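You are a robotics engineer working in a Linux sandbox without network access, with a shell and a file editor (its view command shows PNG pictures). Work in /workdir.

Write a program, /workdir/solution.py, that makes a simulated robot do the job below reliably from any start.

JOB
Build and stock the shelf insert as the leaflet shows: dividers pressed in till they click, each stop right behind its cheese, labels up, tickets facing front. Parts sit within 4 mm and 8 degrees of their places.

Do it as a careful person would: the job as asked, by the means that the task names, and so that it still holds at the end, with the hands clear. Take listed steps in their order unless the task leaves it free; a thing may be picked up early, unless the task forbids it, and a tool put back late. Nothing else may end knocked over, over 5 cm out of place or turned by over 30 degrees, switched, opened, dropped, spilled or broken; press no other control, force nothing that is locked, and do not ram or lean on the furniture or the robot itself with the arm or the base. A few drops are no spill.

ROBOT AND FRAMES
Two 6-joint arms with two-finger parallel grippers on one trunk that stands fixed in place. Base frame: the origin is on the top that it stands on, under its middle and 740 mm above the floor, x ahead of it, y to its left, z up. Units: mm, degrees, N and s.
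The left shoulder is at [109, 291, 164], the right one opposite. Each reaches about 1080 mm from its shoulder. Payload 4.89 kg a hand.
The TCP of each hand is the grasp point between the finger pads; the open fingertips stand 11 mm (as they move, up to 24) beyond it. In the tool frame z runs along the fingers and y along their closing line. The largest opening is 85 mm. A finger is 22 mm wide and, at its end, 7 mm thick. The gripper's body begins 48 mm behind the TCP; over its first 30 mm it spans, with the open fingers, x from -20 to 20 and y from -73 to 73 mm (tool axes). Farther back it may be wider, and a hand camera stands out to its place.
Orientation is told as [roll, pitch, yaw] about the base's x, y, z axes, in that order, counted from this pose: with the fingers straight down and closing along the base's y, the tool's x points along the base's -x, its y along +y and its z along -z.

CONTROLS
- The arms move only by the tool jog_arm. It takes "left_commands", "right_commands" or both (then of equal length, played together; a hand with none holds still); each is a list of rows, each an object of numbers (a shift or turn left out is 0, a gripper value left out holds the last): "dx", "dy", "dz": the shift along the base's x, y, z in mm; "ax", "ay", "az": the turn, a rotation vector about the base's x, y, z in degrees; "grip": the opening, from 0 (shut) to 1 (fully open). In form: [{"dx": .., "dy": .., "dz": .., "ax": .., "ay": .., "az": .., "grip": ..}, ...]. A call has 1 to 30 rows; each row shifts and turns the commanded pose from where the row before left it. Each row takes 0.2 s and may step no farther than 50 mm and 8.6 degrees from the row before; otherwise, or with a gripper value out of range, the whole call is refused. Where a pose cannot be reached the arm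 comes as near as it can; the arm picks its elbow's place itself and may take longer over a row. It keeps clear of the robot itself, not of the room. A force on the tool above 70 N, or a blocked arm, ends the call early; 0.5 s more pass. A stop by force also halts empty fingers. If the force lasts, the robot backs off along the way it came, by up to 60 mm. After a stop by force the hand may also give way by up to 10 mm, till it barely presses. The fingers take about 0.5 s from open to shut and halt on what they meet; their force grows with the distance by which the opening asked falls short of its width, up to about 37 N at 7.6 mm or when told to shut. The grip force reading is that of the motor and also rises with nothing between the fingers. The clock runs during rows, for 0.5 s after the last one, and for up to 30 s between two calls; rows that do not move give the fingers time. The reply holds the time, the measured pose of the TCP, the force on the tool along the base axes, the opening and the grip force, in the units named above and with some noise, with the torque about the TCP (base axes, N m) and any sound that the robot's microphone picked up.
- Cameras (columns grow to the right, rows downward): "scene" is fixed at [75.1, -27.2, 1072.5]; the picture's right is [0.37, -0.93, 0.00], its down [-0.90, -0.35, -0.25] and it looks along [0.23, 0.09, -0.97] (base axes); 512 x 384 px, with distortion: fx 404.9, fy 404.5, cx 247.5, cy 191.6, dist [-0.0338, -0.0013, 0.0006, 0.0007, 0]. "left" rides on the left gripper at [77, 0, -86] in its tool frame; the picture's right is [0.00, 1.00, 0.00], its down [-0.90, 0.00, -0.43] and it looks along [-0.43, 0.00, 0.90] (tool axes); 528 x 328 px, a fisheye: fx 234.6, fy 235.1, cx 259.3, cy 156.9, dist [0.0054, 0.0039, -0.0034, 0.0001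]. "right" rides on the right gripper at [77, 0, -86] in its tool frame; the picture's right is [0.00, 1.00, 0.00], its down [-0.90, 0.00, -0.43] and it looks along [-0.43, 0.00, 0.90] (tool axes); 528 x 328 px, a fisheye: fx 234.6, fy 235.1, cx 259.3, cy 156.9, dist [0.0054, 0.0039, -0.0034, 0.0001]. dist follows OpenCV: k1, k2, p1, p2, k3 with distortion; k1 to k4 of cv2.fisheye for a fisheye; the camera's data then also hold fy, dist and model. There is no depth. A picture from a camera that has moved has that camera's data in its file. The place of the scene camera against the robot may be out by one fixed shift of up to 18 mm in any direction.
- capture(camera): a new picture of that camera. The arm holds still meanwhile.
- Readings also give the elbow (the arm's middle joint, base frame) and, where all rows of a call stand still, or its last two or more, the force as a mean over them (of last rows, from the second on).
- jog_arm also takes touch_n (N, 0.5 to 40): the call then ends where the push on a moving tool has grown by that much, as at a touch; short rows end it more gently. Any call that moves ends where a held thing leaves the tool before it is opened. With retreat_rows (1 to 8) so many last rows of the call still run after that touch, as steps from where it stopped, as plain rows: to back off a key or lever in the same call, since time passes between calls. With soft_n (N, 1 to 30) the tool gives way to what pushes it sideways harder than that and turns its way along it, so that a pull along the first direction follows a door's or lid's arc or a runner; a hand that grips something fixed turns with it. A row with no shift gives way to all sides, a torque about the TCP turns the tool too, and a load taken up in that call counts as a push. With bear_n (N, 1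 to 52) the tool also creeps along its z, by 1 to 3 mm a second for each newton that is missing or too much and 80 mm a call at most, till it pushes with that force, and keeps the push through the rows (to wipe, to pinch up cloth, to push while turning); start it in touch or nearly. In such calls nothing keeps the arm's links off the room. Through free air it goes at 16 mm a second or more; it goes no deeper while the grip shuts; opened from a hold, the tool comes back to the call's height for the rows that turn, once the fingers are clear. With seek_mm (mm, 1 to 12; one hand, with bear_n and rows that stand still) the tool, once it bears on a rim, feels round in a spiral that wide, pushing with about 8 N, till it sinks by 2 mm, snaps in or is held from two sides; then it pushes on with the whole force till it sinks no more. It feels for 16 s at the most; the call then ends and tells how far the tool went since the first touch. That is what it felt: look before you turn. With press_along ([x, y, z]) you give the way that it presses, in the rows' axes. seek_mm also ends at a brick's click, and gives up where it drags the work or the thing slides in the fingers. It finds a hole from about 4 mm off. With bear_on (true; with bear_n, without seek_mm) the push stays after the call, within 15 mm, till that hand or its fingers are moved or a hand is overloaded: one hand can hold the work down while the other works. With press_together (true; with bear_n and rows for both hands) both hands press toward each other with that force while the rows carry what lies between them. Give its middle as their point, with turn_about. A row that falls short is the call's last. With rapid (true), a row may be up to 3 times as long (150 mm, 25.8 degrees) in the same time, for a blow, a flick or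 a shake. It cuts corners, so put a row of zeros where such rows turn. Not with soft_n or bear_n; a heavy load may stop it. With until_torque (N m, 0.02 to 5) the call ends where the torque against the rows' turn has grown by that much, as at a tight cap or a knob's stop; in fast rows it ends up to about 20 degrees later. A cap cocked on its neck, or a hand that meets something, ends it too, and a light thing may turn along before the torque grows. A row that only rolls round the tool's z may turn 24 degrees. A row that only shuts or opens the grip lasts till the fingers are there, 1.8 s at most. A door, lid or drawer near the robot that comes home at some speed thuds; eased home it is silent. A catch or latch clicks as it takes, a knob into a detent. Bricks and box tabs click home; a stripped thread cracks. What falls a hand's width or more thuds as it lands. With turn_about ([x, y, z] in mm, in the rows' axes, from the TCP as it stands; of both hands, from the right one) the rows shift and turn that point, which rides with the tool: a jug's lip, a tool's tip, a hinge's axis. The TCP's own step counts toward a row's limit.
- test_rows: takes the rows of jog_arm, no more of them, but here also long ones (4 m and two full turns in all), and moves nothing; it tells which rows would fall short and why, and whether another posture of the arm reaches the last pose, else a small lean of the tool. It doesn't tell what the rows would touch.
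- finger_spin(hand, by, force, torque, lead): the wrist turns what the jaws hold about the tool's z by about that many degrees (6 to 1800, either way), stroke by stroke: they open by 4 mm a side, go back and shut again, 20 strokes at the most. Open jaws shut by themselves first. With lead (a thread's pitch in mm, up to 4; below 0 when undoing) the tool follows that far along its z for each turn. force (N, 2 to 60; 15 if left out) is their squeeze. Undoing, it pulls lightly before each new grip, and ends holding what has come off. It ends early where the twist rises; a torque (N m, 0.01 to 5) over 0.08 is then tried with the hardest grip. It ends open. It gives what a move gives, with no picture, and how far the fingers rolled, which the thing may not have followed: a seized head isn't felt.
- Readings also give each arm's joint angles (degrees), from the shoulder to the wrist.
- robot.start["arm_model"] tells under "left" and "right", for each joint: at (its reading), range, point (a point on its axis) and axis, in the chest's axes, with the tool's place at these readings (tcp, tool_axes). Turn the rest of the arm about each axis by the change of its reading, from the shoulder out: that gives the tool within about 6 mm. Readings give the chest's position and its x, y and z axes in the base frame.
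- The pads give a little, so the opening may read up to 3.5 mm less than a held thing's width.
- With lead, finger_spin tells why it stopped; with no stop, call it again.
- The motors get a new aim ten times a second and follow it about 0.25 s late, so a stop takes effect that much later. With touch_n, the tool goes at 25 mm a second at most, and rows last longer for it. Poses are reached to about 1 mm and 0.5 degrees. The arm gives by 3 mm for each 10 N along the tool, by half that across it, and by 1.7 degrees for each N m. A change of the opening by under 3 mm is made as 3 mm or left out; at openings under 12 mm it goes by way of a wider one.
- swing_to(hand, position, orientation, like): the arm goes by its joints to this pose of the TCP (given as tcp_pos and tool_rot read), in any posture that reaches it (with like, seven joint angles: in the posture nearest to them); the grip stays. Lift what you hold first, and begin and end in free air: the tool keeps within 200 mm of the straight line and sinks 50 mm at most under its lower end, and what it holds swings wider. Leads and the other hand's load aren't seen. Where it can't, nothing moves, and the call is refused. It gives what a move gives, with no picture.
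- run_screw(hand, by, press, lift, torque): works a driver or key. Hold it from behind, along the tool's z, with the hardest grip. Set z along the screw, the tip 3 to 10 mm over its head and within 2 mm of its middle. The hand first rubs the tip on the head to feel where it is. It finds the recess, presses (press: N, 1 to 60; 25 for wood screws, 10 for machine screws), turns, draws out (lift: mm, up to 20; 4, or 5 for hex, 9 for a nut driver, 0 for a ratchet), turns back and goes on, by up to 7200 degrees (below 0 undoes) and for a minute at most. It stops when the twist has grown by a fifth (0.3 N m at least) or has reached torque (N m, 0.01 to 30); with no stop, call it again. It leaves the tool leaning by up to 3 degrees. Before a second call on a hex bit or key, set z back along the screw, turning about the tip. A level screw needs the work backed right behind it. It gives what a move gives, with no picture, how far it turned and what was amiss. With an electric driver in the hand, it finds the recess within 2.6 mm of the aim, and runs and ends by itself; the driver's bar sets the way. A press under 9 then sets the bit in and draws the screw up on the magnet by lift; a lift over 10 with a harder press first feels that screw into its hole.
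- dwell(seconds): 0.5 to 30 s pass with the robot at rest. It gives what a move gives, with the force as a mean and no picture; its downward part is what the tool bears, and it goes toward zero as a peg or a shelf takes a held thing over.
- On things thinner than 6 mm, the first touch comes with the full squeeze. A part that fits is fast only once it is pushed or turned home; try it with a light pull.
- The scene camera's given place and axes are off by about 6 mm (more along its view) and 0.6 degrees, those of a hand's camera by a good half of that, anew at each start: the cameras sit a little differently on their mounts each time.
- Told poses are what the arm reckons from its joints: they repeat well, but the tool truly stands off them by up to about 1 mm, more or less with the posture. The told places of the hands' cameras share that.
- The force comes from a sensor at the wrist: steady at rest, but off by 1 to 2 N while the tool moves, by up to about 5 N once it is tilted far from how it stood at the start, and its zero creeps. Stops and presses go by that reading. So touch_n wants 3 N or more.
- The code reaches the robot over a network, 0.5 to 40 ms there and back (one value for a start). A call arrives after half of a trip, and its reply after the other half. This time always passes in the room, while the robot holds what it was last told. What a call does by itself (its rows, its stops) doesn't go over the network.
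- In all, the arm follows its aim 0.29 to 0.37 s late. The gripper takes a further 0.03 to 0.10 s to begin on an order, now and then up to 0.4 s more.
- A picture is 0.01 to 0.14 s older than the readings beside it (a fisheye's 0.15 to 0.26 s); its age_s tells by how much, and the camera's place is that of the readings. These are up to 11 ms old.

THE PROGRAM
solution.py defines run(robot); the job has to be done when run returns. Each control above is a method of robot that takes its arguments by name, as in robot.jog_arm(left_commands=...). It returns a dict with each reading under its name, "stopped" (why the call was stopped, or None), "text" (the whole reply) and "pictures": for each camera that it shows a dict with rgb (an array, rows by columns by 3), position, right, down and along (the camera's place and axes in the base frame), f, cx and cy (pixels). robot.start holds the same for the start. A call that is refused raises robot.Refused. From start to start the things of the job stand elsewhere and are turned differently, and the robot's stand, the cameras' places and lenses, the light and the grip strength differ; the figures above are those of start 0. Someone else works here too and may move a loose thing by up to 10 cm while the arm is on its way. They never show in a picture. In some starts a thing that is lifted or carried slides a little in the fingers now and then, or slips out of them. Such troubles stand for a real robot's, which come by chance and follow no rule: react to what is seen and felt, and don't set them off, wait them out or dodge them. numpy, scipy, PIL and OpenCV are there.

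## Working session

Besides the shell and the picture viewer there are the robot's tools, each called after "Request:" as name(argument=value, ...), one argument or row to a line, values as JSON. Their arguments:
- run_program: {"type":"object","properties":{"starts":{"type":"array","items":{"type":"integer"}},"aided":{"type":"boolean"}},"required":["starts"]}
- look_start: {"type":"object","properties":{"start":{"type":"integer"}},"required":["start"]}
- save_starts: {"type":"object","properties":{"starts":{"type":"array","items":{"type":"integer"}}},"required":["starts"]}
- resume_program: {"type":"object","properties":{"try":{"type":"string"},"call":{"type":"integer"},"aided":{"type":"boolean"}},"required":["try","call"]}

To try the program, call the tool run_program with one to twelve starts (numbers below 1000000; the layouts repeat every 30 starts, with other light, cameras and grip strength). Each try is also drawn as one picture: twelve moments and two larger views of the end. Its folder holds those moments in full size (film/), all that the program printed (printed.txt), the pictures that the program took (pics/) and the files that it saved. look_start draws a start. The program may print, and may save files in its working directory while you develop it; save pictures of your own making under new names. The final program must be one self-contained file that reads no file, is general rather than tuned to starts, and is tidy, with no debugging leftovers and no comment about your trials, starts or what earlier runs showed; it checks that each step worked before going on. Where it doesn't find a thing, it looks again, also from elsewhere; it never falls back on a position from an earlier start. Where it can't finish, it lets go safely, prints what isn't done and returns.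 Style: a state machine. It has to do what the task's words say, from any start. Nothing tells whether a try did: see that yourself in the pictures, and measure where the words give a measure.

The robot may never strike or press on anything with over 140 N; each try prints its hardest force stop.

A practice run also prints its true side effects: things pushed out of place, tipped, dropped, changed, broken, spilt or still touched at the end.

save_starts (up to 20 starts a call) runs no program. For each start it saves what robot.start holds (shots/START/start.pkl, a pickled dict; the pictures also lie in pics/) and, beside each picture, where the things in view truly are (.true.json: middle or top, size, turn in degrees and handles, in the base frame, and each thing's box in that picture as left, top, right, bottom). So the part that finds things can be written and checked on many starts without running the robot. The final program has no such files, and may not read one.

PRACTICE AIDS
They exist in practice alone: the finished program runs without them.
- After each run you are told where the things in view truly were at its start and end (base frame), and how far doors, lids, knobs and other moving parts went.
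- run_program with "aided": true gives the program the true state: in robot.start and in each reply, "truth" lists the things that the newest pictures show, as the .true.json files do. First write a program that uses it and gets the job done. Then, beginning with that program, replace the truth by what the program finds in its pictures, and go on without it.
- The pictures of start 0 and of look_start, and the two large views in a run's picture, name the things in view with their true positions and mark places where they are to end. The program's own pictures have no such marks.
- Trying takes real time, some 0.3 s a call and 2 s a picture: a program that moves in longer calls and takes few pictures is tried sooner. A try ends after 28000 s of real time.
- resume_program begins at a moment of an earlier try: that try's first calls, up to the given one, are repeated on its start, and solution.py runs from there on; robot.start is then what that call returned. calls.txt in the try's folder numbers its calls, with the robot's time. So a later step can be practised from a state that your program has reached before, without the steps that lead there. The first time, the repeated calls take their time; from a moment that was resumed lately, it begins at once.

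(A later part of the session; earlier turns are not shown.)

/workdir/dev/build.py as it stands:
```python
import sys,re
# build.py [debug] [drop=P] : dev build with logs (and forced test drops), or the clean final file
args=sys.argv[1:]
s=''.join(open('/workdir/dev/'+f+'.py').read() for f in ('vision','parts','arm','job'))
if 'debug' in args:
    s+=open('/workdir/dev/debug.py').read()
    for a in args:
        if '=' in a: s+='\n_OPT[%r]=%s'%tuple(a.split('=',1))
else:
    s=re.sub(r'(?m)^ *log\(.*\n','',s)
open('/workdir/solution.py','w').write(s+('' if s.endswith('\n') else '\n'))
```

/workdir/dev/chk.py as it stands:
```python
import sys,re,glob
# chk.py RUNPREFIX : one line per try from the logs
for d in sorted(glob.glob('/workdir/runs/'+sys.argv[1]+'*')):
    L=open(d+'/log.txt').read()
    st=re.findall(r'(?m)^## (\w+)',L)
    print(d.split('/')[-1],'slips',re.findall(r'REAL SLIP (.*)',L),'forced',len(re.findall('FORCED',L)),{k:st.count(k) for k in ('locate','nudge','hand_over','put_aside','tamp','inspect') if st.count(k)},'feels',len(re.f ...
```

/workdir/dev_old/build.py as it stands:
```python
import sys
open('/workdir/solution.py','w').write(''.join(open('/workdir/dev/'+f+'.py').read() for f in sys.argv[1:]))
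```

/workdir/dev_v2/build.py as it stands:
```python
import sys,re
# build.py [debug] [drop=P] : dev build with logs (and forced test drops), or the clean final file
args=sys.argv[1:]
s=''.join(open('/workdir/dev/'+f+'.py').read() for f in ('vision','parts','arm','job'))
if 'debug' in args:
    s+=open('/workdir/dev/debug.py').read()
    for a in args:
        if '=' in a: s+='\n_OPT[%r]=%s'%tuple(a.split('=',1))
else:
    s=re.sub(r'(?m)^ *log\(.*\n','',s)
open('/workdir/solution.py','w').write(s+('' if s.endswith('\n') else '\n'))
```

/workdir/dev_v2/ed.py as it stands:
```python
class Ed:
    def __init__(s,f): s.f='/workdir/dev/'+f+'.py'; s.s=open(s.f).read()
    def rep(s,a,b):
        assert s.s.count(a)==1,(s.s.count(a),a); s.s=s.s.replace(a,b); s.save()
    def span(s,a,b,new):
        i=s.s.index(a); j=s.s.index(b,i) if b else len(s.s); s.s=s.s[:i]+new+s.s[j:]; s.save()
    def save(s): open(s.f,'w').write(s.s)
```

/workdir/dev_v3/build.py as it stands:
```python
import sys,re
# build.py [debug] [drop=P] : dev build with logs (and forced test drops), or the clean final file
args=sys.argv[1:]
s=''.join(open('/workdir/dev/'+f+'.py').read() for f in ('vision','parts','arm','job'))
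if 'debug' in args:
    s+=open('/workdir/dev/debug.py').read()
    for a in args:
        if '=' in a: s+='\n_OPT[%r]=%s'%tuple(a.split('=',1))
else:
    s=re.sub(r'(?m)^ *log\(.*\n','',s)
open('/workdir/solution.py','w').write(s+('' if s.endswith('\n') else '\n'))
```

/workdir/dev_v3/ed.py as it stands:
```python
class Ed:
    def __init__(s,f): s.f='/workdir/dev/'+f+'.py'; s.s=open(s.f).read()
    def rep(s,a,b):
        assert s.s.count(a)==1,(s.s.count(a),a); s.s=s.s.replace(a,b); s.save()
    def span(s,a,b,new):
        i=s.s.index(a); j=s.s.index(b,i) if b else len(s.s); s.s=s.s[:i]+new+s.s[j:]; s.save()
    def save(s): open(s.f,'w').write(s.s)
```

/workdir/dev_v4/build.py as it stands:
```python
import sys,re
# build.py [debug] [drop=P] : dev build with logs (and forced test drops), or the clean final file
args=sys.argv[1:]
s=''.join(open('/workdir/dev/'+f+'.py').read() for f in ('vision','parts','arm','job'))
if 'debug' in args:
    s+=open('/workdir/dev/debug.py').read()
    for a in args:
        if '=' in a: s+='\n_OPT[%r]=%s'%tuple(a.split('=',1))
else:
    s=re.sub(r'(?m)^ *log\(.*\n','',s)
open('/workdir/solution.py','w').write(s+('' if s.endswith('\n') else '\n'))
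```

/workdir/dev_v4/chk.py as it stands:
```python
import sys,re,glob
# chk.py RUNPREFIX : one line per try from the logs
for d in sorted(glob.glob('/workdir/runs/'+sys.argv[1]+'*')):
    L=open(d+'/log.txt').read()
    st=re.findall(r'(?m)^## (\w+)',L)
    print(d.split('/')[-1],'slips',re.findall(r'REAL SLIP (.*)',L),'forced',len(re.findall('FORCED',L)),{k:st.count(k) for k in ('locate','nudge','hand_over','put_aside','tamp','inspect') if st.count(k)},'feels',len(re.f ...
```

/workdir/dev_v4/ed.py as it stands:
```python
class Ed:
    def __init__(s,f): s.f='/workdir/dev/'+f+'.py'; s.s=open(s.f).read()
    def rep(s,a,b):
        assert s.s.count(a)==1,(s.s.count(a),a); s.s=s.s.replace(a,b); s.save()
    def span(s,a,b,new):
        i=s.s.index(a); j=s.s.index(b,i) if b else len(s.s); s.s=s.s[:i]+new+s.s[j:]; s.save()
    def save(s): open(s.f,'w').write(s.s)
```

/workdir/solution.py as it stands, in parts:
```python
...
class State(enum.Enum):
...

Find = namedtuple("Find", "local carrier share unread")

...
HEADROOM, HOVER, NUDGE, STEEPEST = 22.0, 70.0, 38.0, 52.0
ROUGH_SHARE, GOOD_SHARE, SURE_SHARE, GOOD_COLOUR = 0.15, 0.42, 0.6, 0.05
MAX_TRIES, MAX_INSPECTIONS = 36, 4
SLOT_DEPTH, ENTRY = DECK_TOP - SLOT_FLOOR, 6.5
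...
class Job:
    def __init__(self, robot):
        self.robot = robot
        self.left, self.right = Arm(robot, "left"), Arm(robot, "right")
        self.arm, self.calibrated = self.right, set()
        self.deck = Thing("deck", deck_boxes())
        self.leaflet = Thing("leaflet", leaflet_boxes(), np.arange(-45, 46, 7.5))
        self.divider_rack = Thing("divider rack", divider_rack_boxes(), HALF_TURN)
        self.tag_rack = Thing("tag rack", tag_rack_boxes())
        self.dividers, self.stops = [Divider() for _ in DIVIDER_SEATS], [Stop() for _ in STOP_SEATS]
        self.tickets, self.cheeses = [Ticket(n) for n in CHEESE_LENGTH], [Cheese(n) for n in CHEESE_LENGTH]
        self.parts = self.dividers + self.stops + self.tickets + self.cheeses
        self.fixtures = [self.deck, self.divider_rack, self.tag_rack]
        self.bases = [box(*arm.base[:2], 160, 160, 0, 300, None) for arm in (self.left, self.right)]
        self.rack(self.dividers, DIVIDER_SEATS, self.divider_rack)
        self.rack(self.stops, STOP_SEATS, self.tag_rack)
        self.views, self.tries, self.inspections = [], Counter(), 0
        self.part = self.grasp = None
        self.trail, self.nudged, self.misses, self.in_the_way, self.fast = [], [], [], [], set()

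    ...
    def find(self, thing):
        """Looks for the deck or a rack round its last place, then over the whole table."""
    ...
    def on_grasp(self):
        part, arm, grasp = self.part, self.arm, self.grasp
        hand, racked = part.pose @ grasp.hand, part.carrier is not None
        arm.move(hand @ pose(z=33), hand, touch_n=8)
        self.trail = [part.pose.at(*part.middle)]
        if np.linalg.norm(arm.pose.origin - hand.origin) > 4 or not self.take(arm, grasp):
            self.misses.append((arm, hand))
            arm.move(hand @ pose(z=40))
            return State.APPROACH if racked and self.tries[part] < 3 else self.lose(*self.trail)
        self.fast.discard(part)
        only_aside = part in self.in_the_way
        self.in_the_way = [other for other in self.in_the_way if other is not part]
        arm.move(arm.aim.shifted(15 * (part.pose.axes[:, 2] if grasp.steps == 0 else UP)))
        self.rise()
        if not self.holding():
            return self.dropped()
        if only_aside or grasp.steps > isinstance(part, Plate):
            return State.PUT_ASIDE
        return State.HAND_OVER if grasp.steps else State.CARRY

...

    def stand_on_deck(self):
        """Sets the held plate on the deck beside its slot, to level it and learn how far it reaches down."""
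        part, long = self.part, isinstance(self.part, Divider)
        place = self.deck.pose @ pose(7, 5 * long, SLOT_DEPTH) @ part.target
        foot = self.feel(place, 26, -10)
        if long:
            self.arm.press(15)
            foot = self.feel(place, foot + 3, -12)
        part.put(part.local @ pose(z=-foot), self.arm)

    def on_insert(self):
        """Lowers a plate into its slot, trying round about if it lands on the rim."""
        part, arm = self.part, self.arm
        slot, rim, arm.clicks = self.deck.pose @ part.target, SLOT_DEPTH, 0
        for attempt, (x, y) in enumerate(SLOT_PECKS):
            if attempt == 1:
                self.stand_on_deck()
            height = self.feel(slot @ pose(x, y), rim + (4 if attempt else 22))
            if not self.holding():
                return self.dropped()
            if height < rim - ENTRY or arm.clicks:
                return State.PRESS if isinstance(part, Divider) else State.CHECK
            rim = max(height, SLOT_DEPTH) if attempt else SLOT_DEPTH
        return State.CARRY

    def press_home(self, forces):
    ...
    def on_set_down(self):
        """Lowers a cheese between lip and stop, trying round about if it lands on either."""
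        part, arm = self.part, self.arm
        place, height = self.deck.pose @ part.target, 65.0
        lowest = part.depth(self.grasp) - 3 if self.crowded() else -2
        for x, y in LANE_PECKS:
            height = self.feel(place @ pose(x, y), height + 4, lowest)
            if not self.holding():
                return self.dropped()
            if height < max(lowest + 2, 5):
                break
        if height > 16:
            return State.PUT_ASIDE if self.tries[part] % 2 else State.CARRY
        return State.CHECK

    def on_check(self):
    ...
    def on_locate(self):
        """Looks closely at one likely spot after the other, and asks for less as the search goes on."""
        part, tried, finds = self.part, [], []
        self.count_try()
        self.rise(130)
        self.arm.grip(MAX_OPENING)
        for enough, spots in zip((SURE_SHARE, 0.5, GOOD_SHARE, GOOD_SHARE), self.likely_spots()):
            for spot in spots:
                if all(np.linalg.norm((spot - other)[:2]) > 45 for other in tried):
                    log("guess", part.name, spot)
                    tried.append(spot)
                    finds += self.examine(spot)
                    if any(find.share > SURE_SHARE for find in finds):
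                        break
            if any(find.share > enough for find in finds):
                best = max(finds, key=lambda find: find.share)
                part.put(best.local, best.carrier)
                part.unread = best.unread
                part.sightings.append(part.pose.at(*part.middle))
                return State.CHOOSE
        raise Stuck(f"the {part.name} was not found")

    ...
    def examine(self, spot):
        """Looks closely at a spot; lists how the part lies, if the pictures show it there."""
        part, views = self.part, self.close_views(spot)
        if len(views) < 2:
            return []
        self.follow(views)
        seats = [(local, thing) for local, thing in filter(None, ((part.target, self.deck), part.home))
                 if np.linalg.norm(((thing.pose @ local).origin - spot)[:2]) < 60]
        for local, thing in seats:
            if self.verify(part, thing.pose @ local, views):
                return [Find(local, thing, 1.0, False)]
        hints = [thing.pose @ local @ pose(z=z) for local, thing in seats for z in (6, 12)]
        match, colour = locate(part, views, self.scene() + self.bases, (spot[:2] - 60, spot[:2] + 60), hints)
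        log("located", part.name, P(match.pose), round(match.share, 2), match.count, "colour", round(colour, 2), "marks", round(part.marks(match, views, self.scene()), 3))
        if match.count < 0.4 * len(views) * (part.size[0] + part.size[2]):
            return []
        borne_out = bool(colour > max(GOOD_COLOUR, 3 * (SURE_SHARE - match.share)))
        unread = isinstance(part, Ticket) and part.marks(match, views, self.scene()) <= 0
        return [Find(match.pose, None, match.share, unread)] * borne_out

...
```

View /workdir/tmp/v.png

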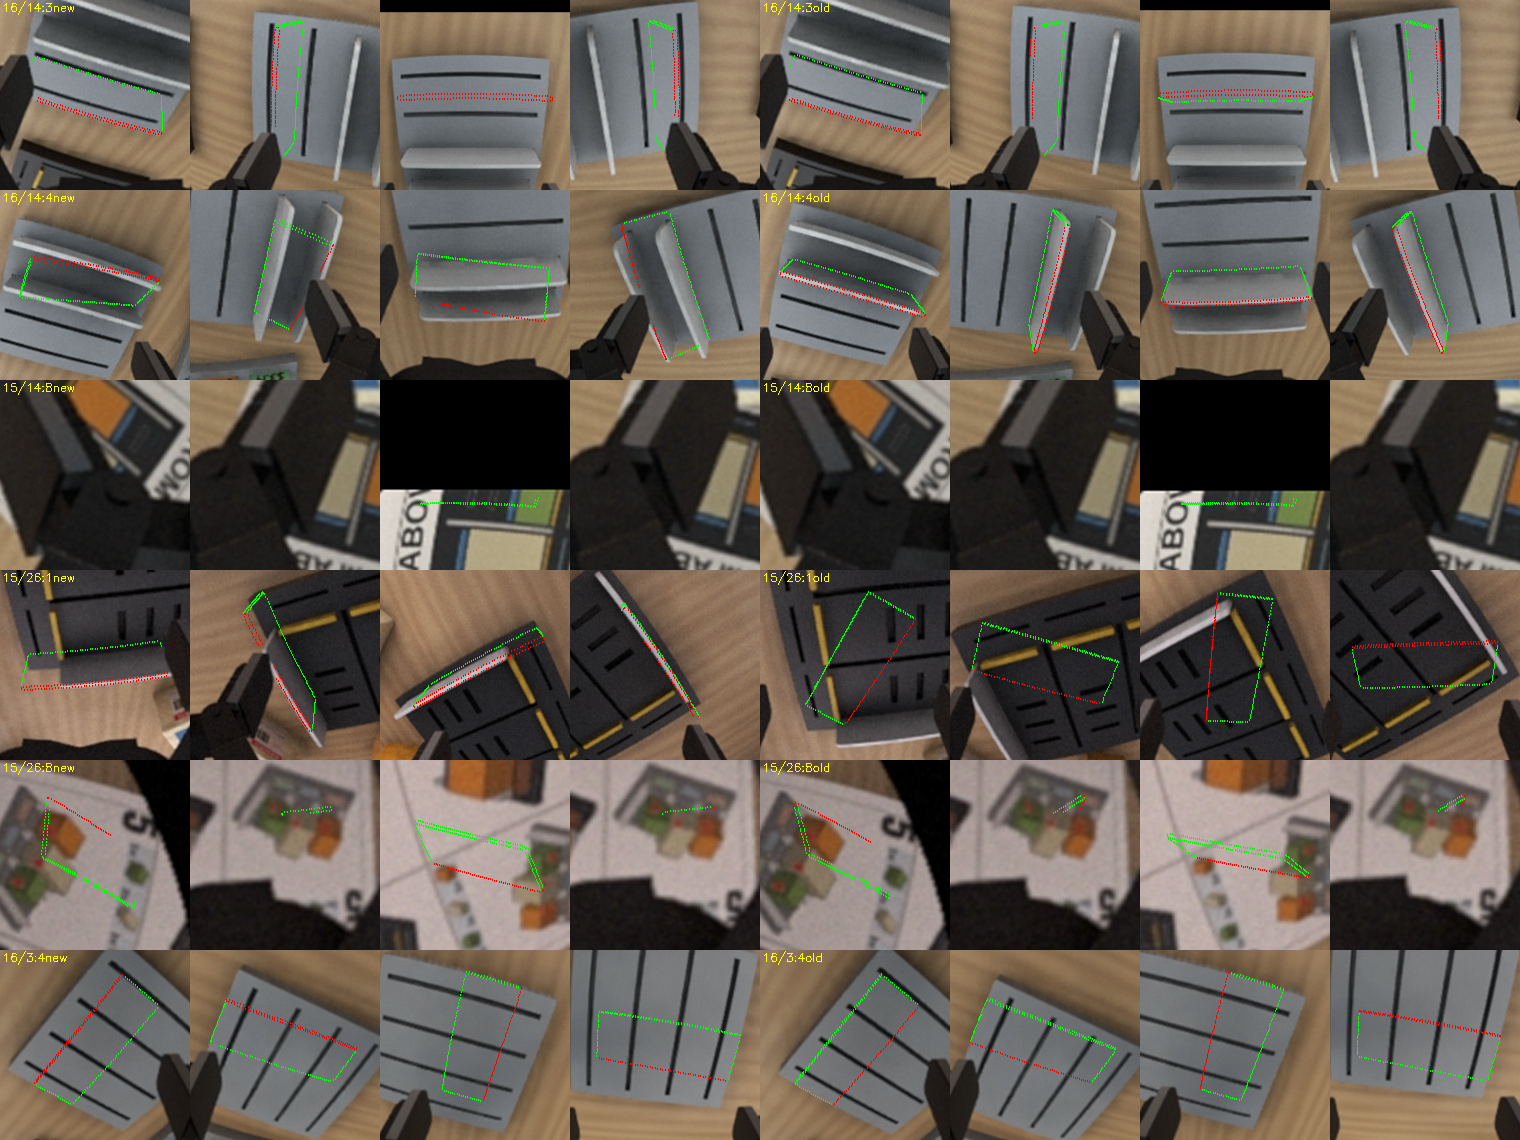

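```bash
cd /workdir/dev && python3 - <<'E'
from ed import Ed
e=Ed('job')
e.rep('"local carrier share unread"','"local carrier certainty unread"')
e.rep('ROUGH_SHARE, GOOD_SHARE, SURE_SHARE, GOOD_COLOUR = 0.15, 0.42, 0.6, 0.05','ROUGH_SHARE, GOOD_SHARE, SURE_SHARE, SURE_COLOUR = 0.15, 0.42, 0.6, 0.7')
e.rep('if any(find.share > SURE_SHARE for find in finds):','if any(find.certainty > SURE_SHARE for find in finds):')
e.rep('if any(find.share > enough for find in finds):','if any(find.certainty > enough for find in finds):')
e.rep('key=lambda find: find.share)','key=lambda find: find.certainty)')
e.rep('''        borne_out = bool(colour > max(GOOD_COLOUR, 3 * (SURE_SHARE - match.share)))
''','')
e.rep('return [Find(match.pose, None, match.share, unread)] * borne_out','return [Find(match.pose, None, match.share * min(1.0, colour / SURE_COLOUR), unread)]')
e.rep('''    def stand_on_deck(self):''','''    def try_again(self):
        """After a part would not go in: looks once more the first time, and takes the part anew the second."""
        self.second_go = not self.second_go
        return State.CARRY if self.second_go else State.PUT_ASIDE

    def stand_on_deck(self):''')
e.rep('''            rim = max(height, SLOT_DEPTH) if attempt else SLOT_DEPTH
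        return State.CARRY
''','''            rim = max(height, SLOT_DEPTH) if attempt else SLOT_DEPTH
        return self.try_again()
''')
e.rep('''        if height > 16:
            return State.PUT_ASIDE if self.tries[part] % 2 else State.CARRY
        return State.CHECK
''','''        return self.try_again() if height > 16 else State.CHECK
''')
e.rep('''        self.fast.discard(part)
''','''        self.fast.discard(part)
        self.second_go = False
''')
e.rep('''        self.part = self.grasp = None
''','''        self.part, self.grasp, self.second_go = None, None, False
''')
E
cd .. && python3 dev/build.py debug && python3 -c "import ast;ast.parse(open('solution.py').read())"
```

```text
(no output)
```

Request:
run_program(
  starts=[32,38,39,40,41,42,43,44],
)

```text
start 32: the program ran to its end; ended at 698 s after 419 calls; force stops 0; side effects: none; picture: runs/020_start32/film.png
truly, at the start (base frame, mm): lane stop middle [475.0, 230.0, 40.0], turned -86.0 degrees; colby ticket middle [428.0, 158.0, 27.0], turned -86.0 degrees; colby block middle [154.0, -265.0, 30.0], turned -106.0 degrees; lane stop middle [480.0, 162.0, 40.0], turned -86.0 degrees; havarti ticket middle [434.0, 90.0, 27.0], turned -86.0 degrees; havarti block middle [422.0, -420.0, 30.0], turned 45.0 degrees; lane stop middle [485.0, 94.0, 40.0], turned -86.0 degrees; pesto jack ticket middle [423.0, 226.0, 27.0], turned -86.0 degrees; pesto jack block middle [256.0, -552.0, 30.0], turned -110.0 degrees; lane divider middle [180.0, 149.0, 29.0], turned -70.0 degrees; lane divider middle [193.0, 113.0, 29.0], turned -70.0 degrees; lane divider middle [205.0, 77.0, 29.0], turned -70.0 degrees; lane divider middle [218.0, 41.0, 29.0], turned -70.0 degrees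; shelf insert leaflet middle [667.0, -176.0, 133.0], turned -87.0 degrees; shelf deck middle [344.0, -140.0, 13.0], turned -90.0 degrees; tag rack middle [454.0, 160.0, 9.0], turned -86.0 degrees
truly, at the end (base frame, mm): lane stop middle [373.0, -75.0, 41.0], turned -90.0 degrees; colby ticket middle [271.0, -76.0, 28.0], turned -90.0 degrees; colby block middle [332.0, -75.0, 48.0], turned 1.0 degrees; lane stop middle [398.0, -141.0, 41.0], turned -90.0 degrees; havarti ticket middle [270.0, -140.0, 28.0], turned -90.0 degrees; havarti block middle [345.0, -140.0, 48.0], turned 1.0 degrees; lane stop middle [348.0, -204.0, 41.0], turned -90.0 degrees; pesto jack ticket middle [270.0, -204.0, 28.0], turned -90.0 degrees; pesto jack block middle [320.0, -205.0, 48.0], turned 179.0 degrees; lane divider middle [355.0, -44.0, 30.0], turned -90.0 degrees; lane divider middle [355.0, -108.0, 30.0], turned -90.0 degrees; lane divider middle [355.0, -172.0, 30.0], turned -90.0 degrees; lane divider middle [355.0, -236.0, 30.0], turned -90.0 degrees; shelf deck middle [344.0, -140.0, 13.0], turned -90.0 degrees; shelf insert leaflet middle [667.0, -176.0, 133.0], turned -87.0 degrees; divider rack middle [199.0, 95.0, 8.0], turned -70.0 degrees
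The shelf insert is built and stocked.

start 38: the program ran to its end; ended at 641 s after 393 calls; force stops 0; side effects: none; picture: runs/020_start38/film.png
truly, at the start (base frame, mm): lane stop middle [482.0, 258.0, 40.0], turned -111.0 degrees; colby ticket middle [408.0, 213.0, 27.0], turned -111.0 degrees; colby block middle [93.0, -170.0, 30.0], turned 138.0 degrees; lane stop middle [457.0, 195.0, 40.0], turned -111.0 degrees; havarti ticket middle [384.0, 150.0, 27.0], turned -111.0 degrees; havarti block middle [461.0, -266.0, 30.0], turned 126.0 degrees; lane stop middle [432.0, 131.0, 40.0], turned -111.0 degrees; pesto jack ticket middle [433.0, 277.0, 27.0], turned -111.0 degrees; pesto jack block middle [306.0, -261.0, 30.0], turned 13.0 degrees; lane divider middle [199.0, 231.0, 29.0], turned -84.0 degrees; lane divider middle [204.0, 194.0, 29.0], turned -84.0 degrees; lane divider middle [208.0, 156.0, 29.0], turned -84.0 degrees; lane divider middle [212.0, 118.0, 29.0], turned -84.0 degrees; shelf insert leaflet middle [625.0, -146.0, 133.0], turned -90.0 degrees; shelf deck middle [294.0, -90.0, 13.0], turned -90.0 degrees; tag rack middle [433.0, 204.0, 9.0], turned -111.0 degrees
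truly, at the end (base frame, mm): lane stop middle [323.0, -26.0, 41.0], turned -90.0 degrees; colby ticket middle [221.0, -26.0, 28.0], turned -90.0 degrees; colby block middle [281.0, -26.0, 48.0], turned 180.0 degrees; lane stop middle [348.0, -90.0, 41.0], turned -90.0 degrees; havarti ticket middle [220.0, -90.0, 28.0], turned -90.0 degrees; havarti block middle [296.0, -90.0, 48.0], turned -180.0 degrees; lane stop middle [298.0, -154.0, 41.0], turned -90.0 degrees; pesto jack ticket middle [220.0, -153.0, 28.0], turned -90.0 degrees; pesto jack block middle [269.0, -154.0, 48.0], turned 0.0 degrees; lane divider middle [305.0, 6.0, 30.0], turned -90.0 degrees; lane divider middle [305.0, -58.0, 30.0], turned -90.0 degrees; lane divider middle [305.0, -122.0, 30.0], turned -90.0 degrees; lane divider middle [305.0, -186.0, 30.0], turned -90.0 degrees; shelf deck middle [294.0, -90.0, 13.0], turned -90.0 degrees; shelf insert leaflet middle [625.0, -146.0, 133.0], turned -90.0 degrees; divider rack middle [206.0, 175.0, 8.0], turned -84.0 degrees
The shelf insert is built and stocked.

start 39: the program ran to its end; ended at 678 s after 395 calls; force stops 0; side effects: none; picture: runs/020_start39/film.png
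truly, at the start (base frame, mm): lane stop middle [460.0, 204.0, 40.0], turned -92.0 degrees; colby ticket middle [406.0, 138.0, 27.0], turned -92.0 degrees; colby block middle [59.0, -185.0, 30.0], turned -122.0 degrees; lane stop middle [458.0, 136.0, 40.0], turned -92.0 degrees; havarti ticket middle [404.0, 70.0, 27.0], turned -92.0 degrees; havarti block middle [364.0, -384.0, 30.0], turned 146.0 degrees; lane stop middle [456.0, 68.0, 40.0], turned -92.0 degrees; pesto jack ticket middle [408.0, 206.0, 27.0], turned -92.0 degrees; pesto jack block middle [440.0, -48.0, 30.0], turned 127.0 degrees; lane divider middle [157.0, 137.0, 29.0], turned -66.0 degrees; lane divider middle [173.0, 103.0, 29.0], turned -66.0 degrees; lane divider middle [188.0, 68.0, 29.0], turned -66.0 degrees; lane divider middle [203.0, 33.0, 29.0], turned -66.0 degrees; shelf insert leaflet middle [564.0, -337.0, 133.0], turned -93.0 degrees; tag rack middle [432.0, 137.0, 9.0], turned -92.0 degrees; shelf deck middle [244.0, -140.0, 13.0], turned -90.0 degrees
truly, at the end (base frame, mm): lane stop middle [273.0, -75.0, 41.0], turned -90.0 degrees; colby ticket middle [170.0, -76.0, 28.0], turned -90.0 degrees; colby block middle [231.0, -75.0, 48.0], turned 0.0 degrees; lane stop middle [298.0, -140.0, 41.0], turned -90.0 degrees; havarti ticket middle [170.0, -139.0, 28.0], turned -90.0 degrees; havarti block middle [245.0, -139.0, 48.0], turned -180.0 degrees; lane stop middle [248.0, -204.0, 41.0], turned -90.0 degrees; pesto jack ticket middle [170.0, -203.0, 28.0], turned -90.0 degrees; pesto jack block middle [219.0, -203.0, 48.0], turned 180.0 degrees; lane divider middle [255.0, -43.0, 30.0], turned -90.0 degrees; lane divider middle [255.0, -107.0, 30.0], turned -90.0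 degrees; lane divider middle [255.0, -171.0, 30.0], turned -90.0 degrees; lane divider middle [255.0, -235.0, 30.0], turned -90.0 degrees; shelf deck middle [244.0, -139.0, 13.0], turned -90.0 degrees; divider rack middle [179.0, 88.0, 8.0], turned -66.0 degrees; shelf insert leaflet middle [564.0, -337.0, 133.0], turned -93.0 degrees
The shelf insert is built and stocked.

start 40: the program ran to its end; ended at 760 s after 442 calls; force stops 0; side effects: none; picture: runs/020_start40/film.png
truly, at the start (base frame, mm): lane stop middle [512.0, 210.0, 40.0], turned -71.0 degrees; colby ticket middle [485.0, 129.0, 27.0], turned -71.0 degrees; colby block middle [366.0, -375.0, 30.0], turned 167.0 degrees; lane stop middle [534.0, 146.0, 40.0], turned -71.0 degrees; havarti ticket middle [507.0, 65.0, 27.0], turned -71.0 degrees; havarti block middle [394.0, -488.0, 30.0], turned 76.0 degrees; lane stop middle [556.0, 81.0, 40.0], turned -71.0 degrees; pesto jack ticket middle [463.0, 193.0, 27.0], turned -71.0 degrees; pesto jack block middle [188.0, -242.0, 30.0], turned 110.0 degrees; lane divider middle [221.0, 145.0, 29.0], turned -73.0 degrees; lane divider middle [232.0, 109.0, 29.0], turned -73.0 degrees; lane divider middle [243.0, 73.0, 29.0], turned -73.0 degrees; lane divider middle [254.0, 36.0, 29.0], turned -73.0 degrees; shelf insert leaflet middle [650.0, -327.0, 133.0], turned -91.0 degrees; shelf deck middle [344.0, -140.0, 13.0], turned -90.0 degrees; tag rack middle [510.0, 137.0, 9.0], turned -71.0 degrees
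truly, at the end (base frame, mm): lane stop middle [373.0, -76.0, 41.0], turned -90.0 degrees; colby ticket middle [270.0, -76.0, 28.0], turned -90.0 degrees; colby block middle [332.0, -75.0, 48.0], turned -180.0 degrees; lane stop middle [398.0, -140.0, 41.0], turned -90.0 degrees; havarti ticket middle [270.0, -140.0, 28.0], turned -90.0 degrees; havarti block middle [344.0, -140.0, 48.0], turned 0.0 degrees; lane stop middle [348.0, -204.0, 41.0], turned -90.0 degrees; pesto jack ticket middle [270.0, -204.0, 28.0], turned -90.0 degrees; pesto jack block middle [319.0, -204.0, 48.0], turned -180.0 degrees; lane divider middle [355.0, -44.0, 30.0], turned -90.0 degrees; lane divider middle [355.0, -108.0, 30.0], turned -90.0 degrees; lane divider middle [355.0, -172.0, 30.0], turned -90.0 degrees; lane divider middle [355.0, -236.0, 30.0], turned -90.0 degrees; shelf deck middle [344.0, -140.0, 13.0], turned -90.0 degrees; divider rack middle [237.0, 92.0, 8.0], turned -73.0 degrees; shelf insert leaflet middle [650.0, -327.0, 133.0], turned -91.0 degrees
The shelf insert is built and stocked.

start 41: the program ran to its end; ended at 730 s after 446 calls; force stops 0; side effects: none; picture: runs/020_start41/film.png
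truly, at the start (base frame, mm): lane stop middle [535.0, 213.0, 40.0], turned -96.0 degrees; colby ticket middle [476.0, 151.0, 27.0], turned -96.0 degrees; colby block middle [171.0, -356.0, 30.0], turned 124.0 degrees; lane stop middle [528.0, 145.0, 40.0], turned -96.0 degrees; havarti ticket middle [468.0, 84.0, 27.0], turned -96.0 degrees; havarti block middle [451.0, -352.0, 30.0], turned -155.0 degrees; lane stop middle [520.0, 78.0, 40.0], turned -96.0 degrees; pesto jack ticket middle [484.0, 219.0, 27.0], turned -96.0 degrees; pesto jack block middle [303.0, -378.0, 30.0], turned -61.0 degrees; lane divider middle [297.0, 176.0, 29.0], turned -88.0 degrees; lane divider middle [298.0, 138.0, 29.0], turned -88.0 degrees; lane divider middle [299.0, 100.0, 29.0], turned -88.0 degrees; lane divider middle [301.0, 62.0, 29.0], turned -88.0 degrees; shelf insert leaflet middle [648.0, -243.0, 133.0], turned -93.0 degrees; shelf deck middle [344.0, -140.0, 13.0], turned -90.0 degrees; tag rack middle [502.0, 148.0, 9.0], turned -96.0 degrees
truly, at the end (base frame, mm): lane stop middle [373.0, -76.0, 41.0], turned -90.0 degrees; colby ticket middle [269.0, -77.0, 28.0], turned -90.0 degrees; colby block middle [330.0, -76.0, 48.0], turned 0.0 degrees; lane stop middle [398.0, -141.0, 41.0], turned -90.0 degrees; havarti ticket middle [270.0, -141.0, 28.0], turned -90.0 degrees; havarti block middle [344.0, -141.0, 48.0], turned -180.0 degrees; lane stop middle [348.0, -204.0, 41.0], turned -90.0 degrees; pesto jack ticket middle [270.0, -204.0, 28.0], turned -90.0 degrees; pesto jack block middle [319.0, -205.0, 48.0], turned 0.0 degrees; lane divider middle [355.0, -44.0, 30.0], turned -90.0 degrees; lane divider middle [355.0, -108.0, 30.0], turned -90.0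 degrees; lane divider middle [355.0, -172.0, 30.0], turned -90.0 degrees; lane divider middle [355.0, -236.0, 30.0], turned -90.0 degrees; shelf deck middle [344.0, -140.0, 13.0], turned -90.0 degrees; shelf insert leaflet middle [648.0, -243.0, 133.0], turned -93.0 degrees; divider rack middle [299.0, 119.0, 8.0], turned -88.0 degrees
The shelf insert is built and stocked.

start 42: the program ran to its end; ended at 767 s after 449 calls; force stops 0; side effects: none; picture: runs/020_start42/film.png
truly, at the start (base frame, mm): lane stop middle [516.0, 275.0, 40.0], turned -104.0 degrees; colby ticket middle [450.0, 221.0, 27.0], turned -104.0 degrees; colby block middle [325.0, -264.0, 30.0], turned -87.0 degrees; lane stop middle [500.0, 209.0, 40.0], turned -104.0 degrees; havarti ticket middle [434.0, 155.0, 27.0], turned -104.0 degrees; havarti block middle [425.0, -374.0, 30.0], turned -107.0 degrees; lane stop middle [485.0, 142.0, 40.0], turned -104.0 degrees; pesto jack ticket middle [466.0, 287.0, 27.0], turned -104.0 degrees; pesto jack block middle [191.0, -310.0, 30.0], turned -47.0 degrees; lane divider middle [230.0, 238.0, 29.0], turned -85.0 degrees; lane divider middle [233.0, 200.0, 29.0], turned -85.0 degrees; lane divider middle [237.0, 163.0, 29.0], turned -85.0 degrees; lane divider middle [241.0, 125.0, 29.0], turned -85.0 degrees; shelf insert leaflet middle [675.0, -59.0, 133.0], turned -93.0 degrees; shelf deck middle [344.0, -40.0, 13.0], turned -90.0 degrees; tag rack middle [475.0, 215.0, 9.0], turned -104.0 degrees
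truly, at the end (base frame, mm): lane stop middle [373.0, 24.0, 41.0], turned -90.0 degrees; colby ticket middle [270.0, 24.0, 28.0], turned -90.0 degrees; colby block middle [331.0, 24.0, 48.0], turned 0.0 degrees; lane stop middle [398.0, -40.0, 41.0], turned -90.0 degrees; havarti ticket middle [271.0, -40.0, 28.0], turned -90.0 degrees; havarti block middle [344.0, -40.0, 48.0], turned 0.0 degrees; lane stop middle [348.0, -104.0, 41.0], turned -90.0 degrees; pesto jack ticket middle [270.0, -104.0, 28.0], turned -90.0 degrees; pesto jack block middle [319.0, -105.0, 48.0], turned -2.0 degrees; lane divider middle [355.0, 56.0, 30.0], turned -90.0 degrees; lane divider middle [355.0, -8.0, 30.0], turned -90.0 degrees; lane divider middle [355.0, -72.0, 30.0], turned -90.0 degrees; lane divider middle [355.0, -136.0, 30.0], turned -90.0 degrees; shelf deck middle [344.0, -40.0, 13.0], turned -90.0 degrees; divider rack middle [235.0, 182.0, 8.0], turned -85.0 degrees; shelf insert leaflet middle [675.0, -59.0, 133.0], turned -93.0 degrees
The shelf insert is built and stocked.

start 43: the program ran to its end; ended at 801 s after 468 calls; force stops 0; side effects: none; picture: runs/020_start43/film.png
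truly, at the start (base frame, mm): lane stop middle [524.0, 323.0, 40.0], turned -76.0 degrees; colby ticket middle [490.0, 244.0, 27.0], turned -76.0 degrees; colby block middle [384.0, -291.0, 30.0], turned -119.0 degrees; lane stop middle [540.0, 257.0, 40.0], turned -76.0 degrees; havarti ticket middle [506.0, 178.0, 27.0], turned -76.0 degrees; havarti block middle [192.0, -321.0, 30.0], turned 145.0 degrees; lane stop middle [557.0, 191.0, 40.0], turned -76.0 degrees; pesto jack ticket middle [474.0, 310.0, 27.0], turned -76.0 degrees; pesto jack block middle [264.0, -421.0, 30.0], turned -9.0 degrees; lane divider middle [280.0, 228.0, 29.0], turned -98.0 degrees; lane divider middle [275.0, 190.0, 29.0], turned -98.0 degrees; lane divider middle [270.0, 152.0, 29.0], turned -98.0 degrees; lane divider middle [265.0, 115.0, 29.0], turned -98.0 degrees; shelf insert leaflet middle [573.0, -148.0, 133.0], turned -91.0 degrees; shelf deck middle [344.0, -40.0, 13.0], turned -90.0 degrees; tag rack middle [515.0, 251.0, 9.0], turned -76.0 degrees
truly, at the end (base frame, mm): lane stop middle [373.0, 23.0, 41.0], turned -90.0 degrees; colby ticket middle [271.0, 23.0, 28.0], turned -90.0 degrees; colby block middle [331.0, 25.0, 48.0], turned -180.0 degrees; lane stop middle [398.0, -40.0, 41.0], turned -89.0 degrees; havarti ticket middle [270.0, -41.0, 28.0], turned -90.0 degrees; havarti block middle [345.0, -40.0, 48.0], turned -179.0 degrees; lane stop middle [348.0, -104.0, 41.0], turned -90.0 degrees; pesto jack ticket middle [270.0, -104.0, 28.0], turned -90.0 degrees; pesto jack block middle [319.0, -104.0, 48.0], turned 0.0 degrees; lane divider middle [354.0, 56.0, 30.0], turned -89.0 degrees; lane divider middle [355.0, -8.0, 30.0], turned -90.0 degrees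; lane divider middle [355.0, -72.0, 30.0], turned -90.0 degrees; lane divider middle [355.0, -136.0, 30.0], turned -90.0 degrees; shelf deck middle [344.0, -40.0, 13.0], turned -90.0 degrees; shelf insert leaflet middle [573.0, -148.0, 133.0], turned -91.0 degrees; divider rack middle [273.0, 171.0, 8.0], turned -98.0 degrees
The shelf insert is built and stocked.

start 44: the program ran to its end; ended at 642 s after 394 calls; force stops 0; side effects: none; picture: runs/020_start44/film.png
truly, at the start (base frame, mm): lane stop middle [510.0, 225.0, 40.0], turned -69.0 degrees; colby ticket middle [486.0, 143.0, 27.0], turned -69.0 degrees; colby block middle [388.0, -465.0, 30.0], turned -102.0 degrees; lane stop middle [534.0, 162.0, 40.0], turned -69.0 degrees; havarti ticket middle [511.0, 80.0, 27.0], turned -69.0 degrees; havarti block middle [449.0, -340.0, 30.0], turned -169.0 degrees; lane stop middle [559.0, 99.0, 40.0], turned -69.0 degrees; pesto jack ticket middle [461.0, 206.0, 27.0], turned -69.0 degrees; pesto jack block middle [272.0, -424.0, 30.0], turned -140.0 degrees; lane divider middle [302.0, 193.0, 29.0], turned -85.0 degrees; lane divider middle [306.0, 155.0, 29.0], turned -85.0 degrees; lane divider middle [309.0, 118.0, 29.0], turned -85.0 degrees; lane divider middle [313.0, 80.0, 29.0], turned -85.0 degrees; shelf insert leaflet middle [642.0, -231.0, 133.0], turned -96.0 degrees; tag rack middle [510.0, 153.0, 9.0], turned -69.0 degrees; shelf deck middle [344.0, -140.0, 13.0], turned -90.0 degrees
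truly, at the end (base frame, mm): lane stop middle [373.0, -76.0, 41.0], turned -90.0 degrees; colby ticket middle [271.0, -76.0, 28.0], turned -90.0 degrees; colby block middle [333.0, -75.0, 48.0], turned -180.0 degrees; lane stop middle [398.0, -141.0, 41.0], turned -90.0 degrees; havarti ticket middle [270.0, -141.0, 28.0], turned -90.0 degrees; havarti block middle [344.0, -140.0, 48.0], turned 180.0 degrees; lane stop middle [348.0, -204.0, 41.0], turned -90.0 degrees; pesto jack ticket middle [270.0, -204.0, 28.0], turned -90.0 degrees; pesto jack block middle [320.0, -205.0, 48.0], turned 180.0 degrees; lane divider middle [355.0, -44.0, 30.0], turned -90.0 degrees; lane divider middle [355.0, -108.0, 30.0], turned -90.0 degrees; lane divider middle [355.0, -172.0, 30.0], turned -90.0 degrees; lane divider middle [355.0, -236.0, 30.0], turned -90.0 degrees; shelf deck middle [344.0, -140.0, 13.0], turned -90.0 degrees; shelf insert leaflet middle [642.0, -231.0, 133.0], turned -96.0 degrees; divider rack middle [308.0, 136.0, 8.0], turned -85.0 degrees
The shelf insert is built and stocked.
```

```bash
cd /workdir && python3 dev/chk.py 020; for s in 32 39 40 41 42 43; do echo == $s; python3 dev/lg.py 020_start$s 'LOCATE|at \d+,|nofit' 700; done
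```

```text
020_start32 slips [] forced 0 {'inspect': 1} feels 15 cpu 37 | The shelf insert is built and stocked.
020_start38 slips [] forced 0 {'inspect': 1} feels 13 cpu 36 | The shelf insert is built and stocked.
020_start39 slips [] forced 0 {'inspect': 1} feels 15 cpu 36 | The shelf insert is built and stocked.
020_start40 slips ['havarti'] forced 0 {'locate': 2, 'inspect': 1} feels 13 cpu 68 | The shelf insert is built and stocked.
020_start41 slips [] forced 0 {'locate': 1, 'put_aside': 1, 'inspect': 1} feels 16 cpu 51 | The shelf insert is built and stocked.
020_start42 slips ['havarti'] forced 0 {'locate': 1, 'inspect': 1} feels 26 cpu 53 | The shelf insert is built and stocked.
020_start43 slips [] forced 0 {'locate': 2, 'put_aside': 1, 'inspect': 1} feels 14 cpu 61 | The shelf insert is built and stocked.
020_start44 slips [] forced 0 {'inspect': 1} feels 13 cpu 36 | The shelf insert is built and stocked.
== 32
9 colby ticket: plan L [428 158 52|-86] s0 w3.0 hold [0 0] at 14,4,0 ver [1 -2 0|0 -1 -5] 0.91 106
== 39
9 colby ticket: plan L [405 138 52|-92] s0 w3.0 hold [0 0] at 9,-0,0 ver [0 0 -1|0 0 -1] 0.92 56
== 40
12 havarti: plan R [395 -487 70|76] s0 w53.0 nofit havarti 
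   LOCATE guess [395 -488 0] #0 loc [386 -567 0|76] 0.76 1001 c0.65 m0.835
13 havarti: plan R [386 -567 70|76] s0 w53.0 REAL SLIP 
   LOCATE guess [390 -208 170] #1 loc [442 -304 0|26] 0.89 895 c0.84 m0.903
== 41
9 colby ticket: plan L [475 152 52|-96] s0 w3.0 hold [0 0] at 10,0,-0 ver [0 1 0|0 0 2] 0.94 88
11 colby: plan L [173 -354 45|-146 -15] s1 w71.0 
   PUT_ASIDE aside [490 390 0|-56] [493 392 46|-146 -15] at 0 
   LOCATE guess [490 390 30] #0 loc [491 391 0|124] 0.66 1511 c0.95 m0.893
== 42
0 divider: plan L [241 125 52|6] s0 w3.8 hold [0 0] at 6,5,5,1 pressed 1 ver [0 0 0] 0.83 232
3 divider: plan L [230 238 52|5] s0 w3.8 hold [-1 0] at 26,15,15,9,10,10,10,1 pressed 1 ver [0 0 0|0 0 1] 0.87 231
10 pesto: plan L [192 -310 61|-46] s0 w53.0 at 56,57,8,0 ver [0 3 1|0 0 1] 0.78 422
12 havarti: plan R [425 -374 70|73] s0 w53.0 REAL SLIP 
   LOCATE guess [425 -375 170] #0 loc [418 -371 0|-108] 0.82 1271 c0.85 m0.959
== 43
10 pesto: plan L [264 -422 61|-10] s0 w53.0 nofit pesto 
   LOCATE guess [264 -422 0] #0 loc [198 -420 0|-8] 0.77 678 c0.94 m0.517
11 pesto: plan L [203 -420 50|172 -15] s1 w53.0 
   PUT_ASIDE aside [400 120 0|-8] [405 119 50|172 -15] at -0 
   LOCATE guess [400 120 30] #1 loc [401 120 0|-9] 0.73 1242 c0.93 m0.566
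```

View /workdir/runs/020_start43/film.png

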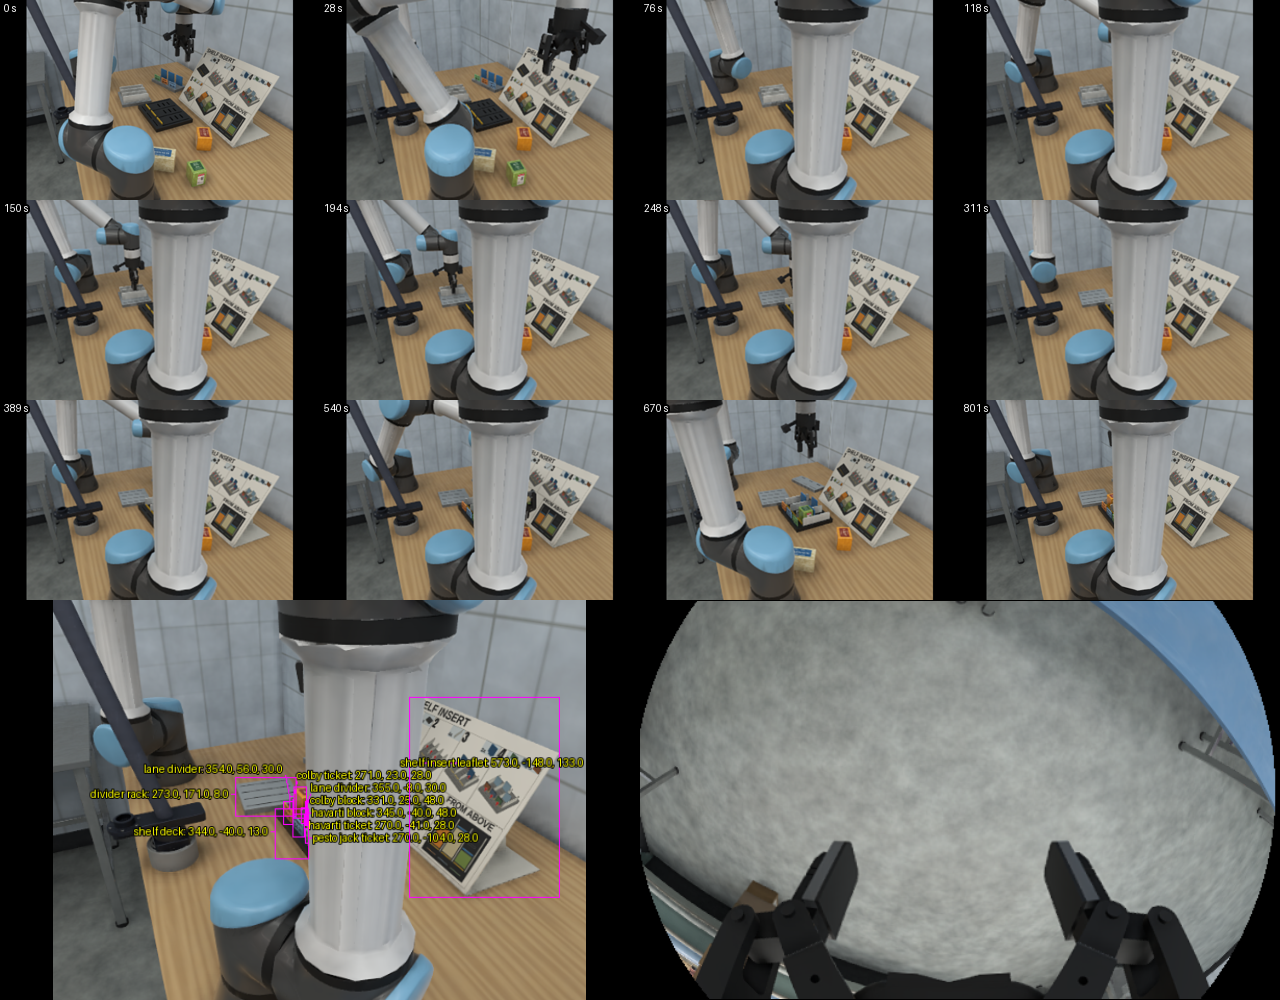

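```bash
cd /workdir && python3 dev/build.py && cp solution.py tmp/solution_clean_020.py && rm -rf dev_v4 && cp -r dev dev_v4 && python3 dev/build.py debug "drop={'D':.25,'S':.35,'T':.35,'C':.5}" tumble=0.5 seed=3
```

```text
(no output)
```

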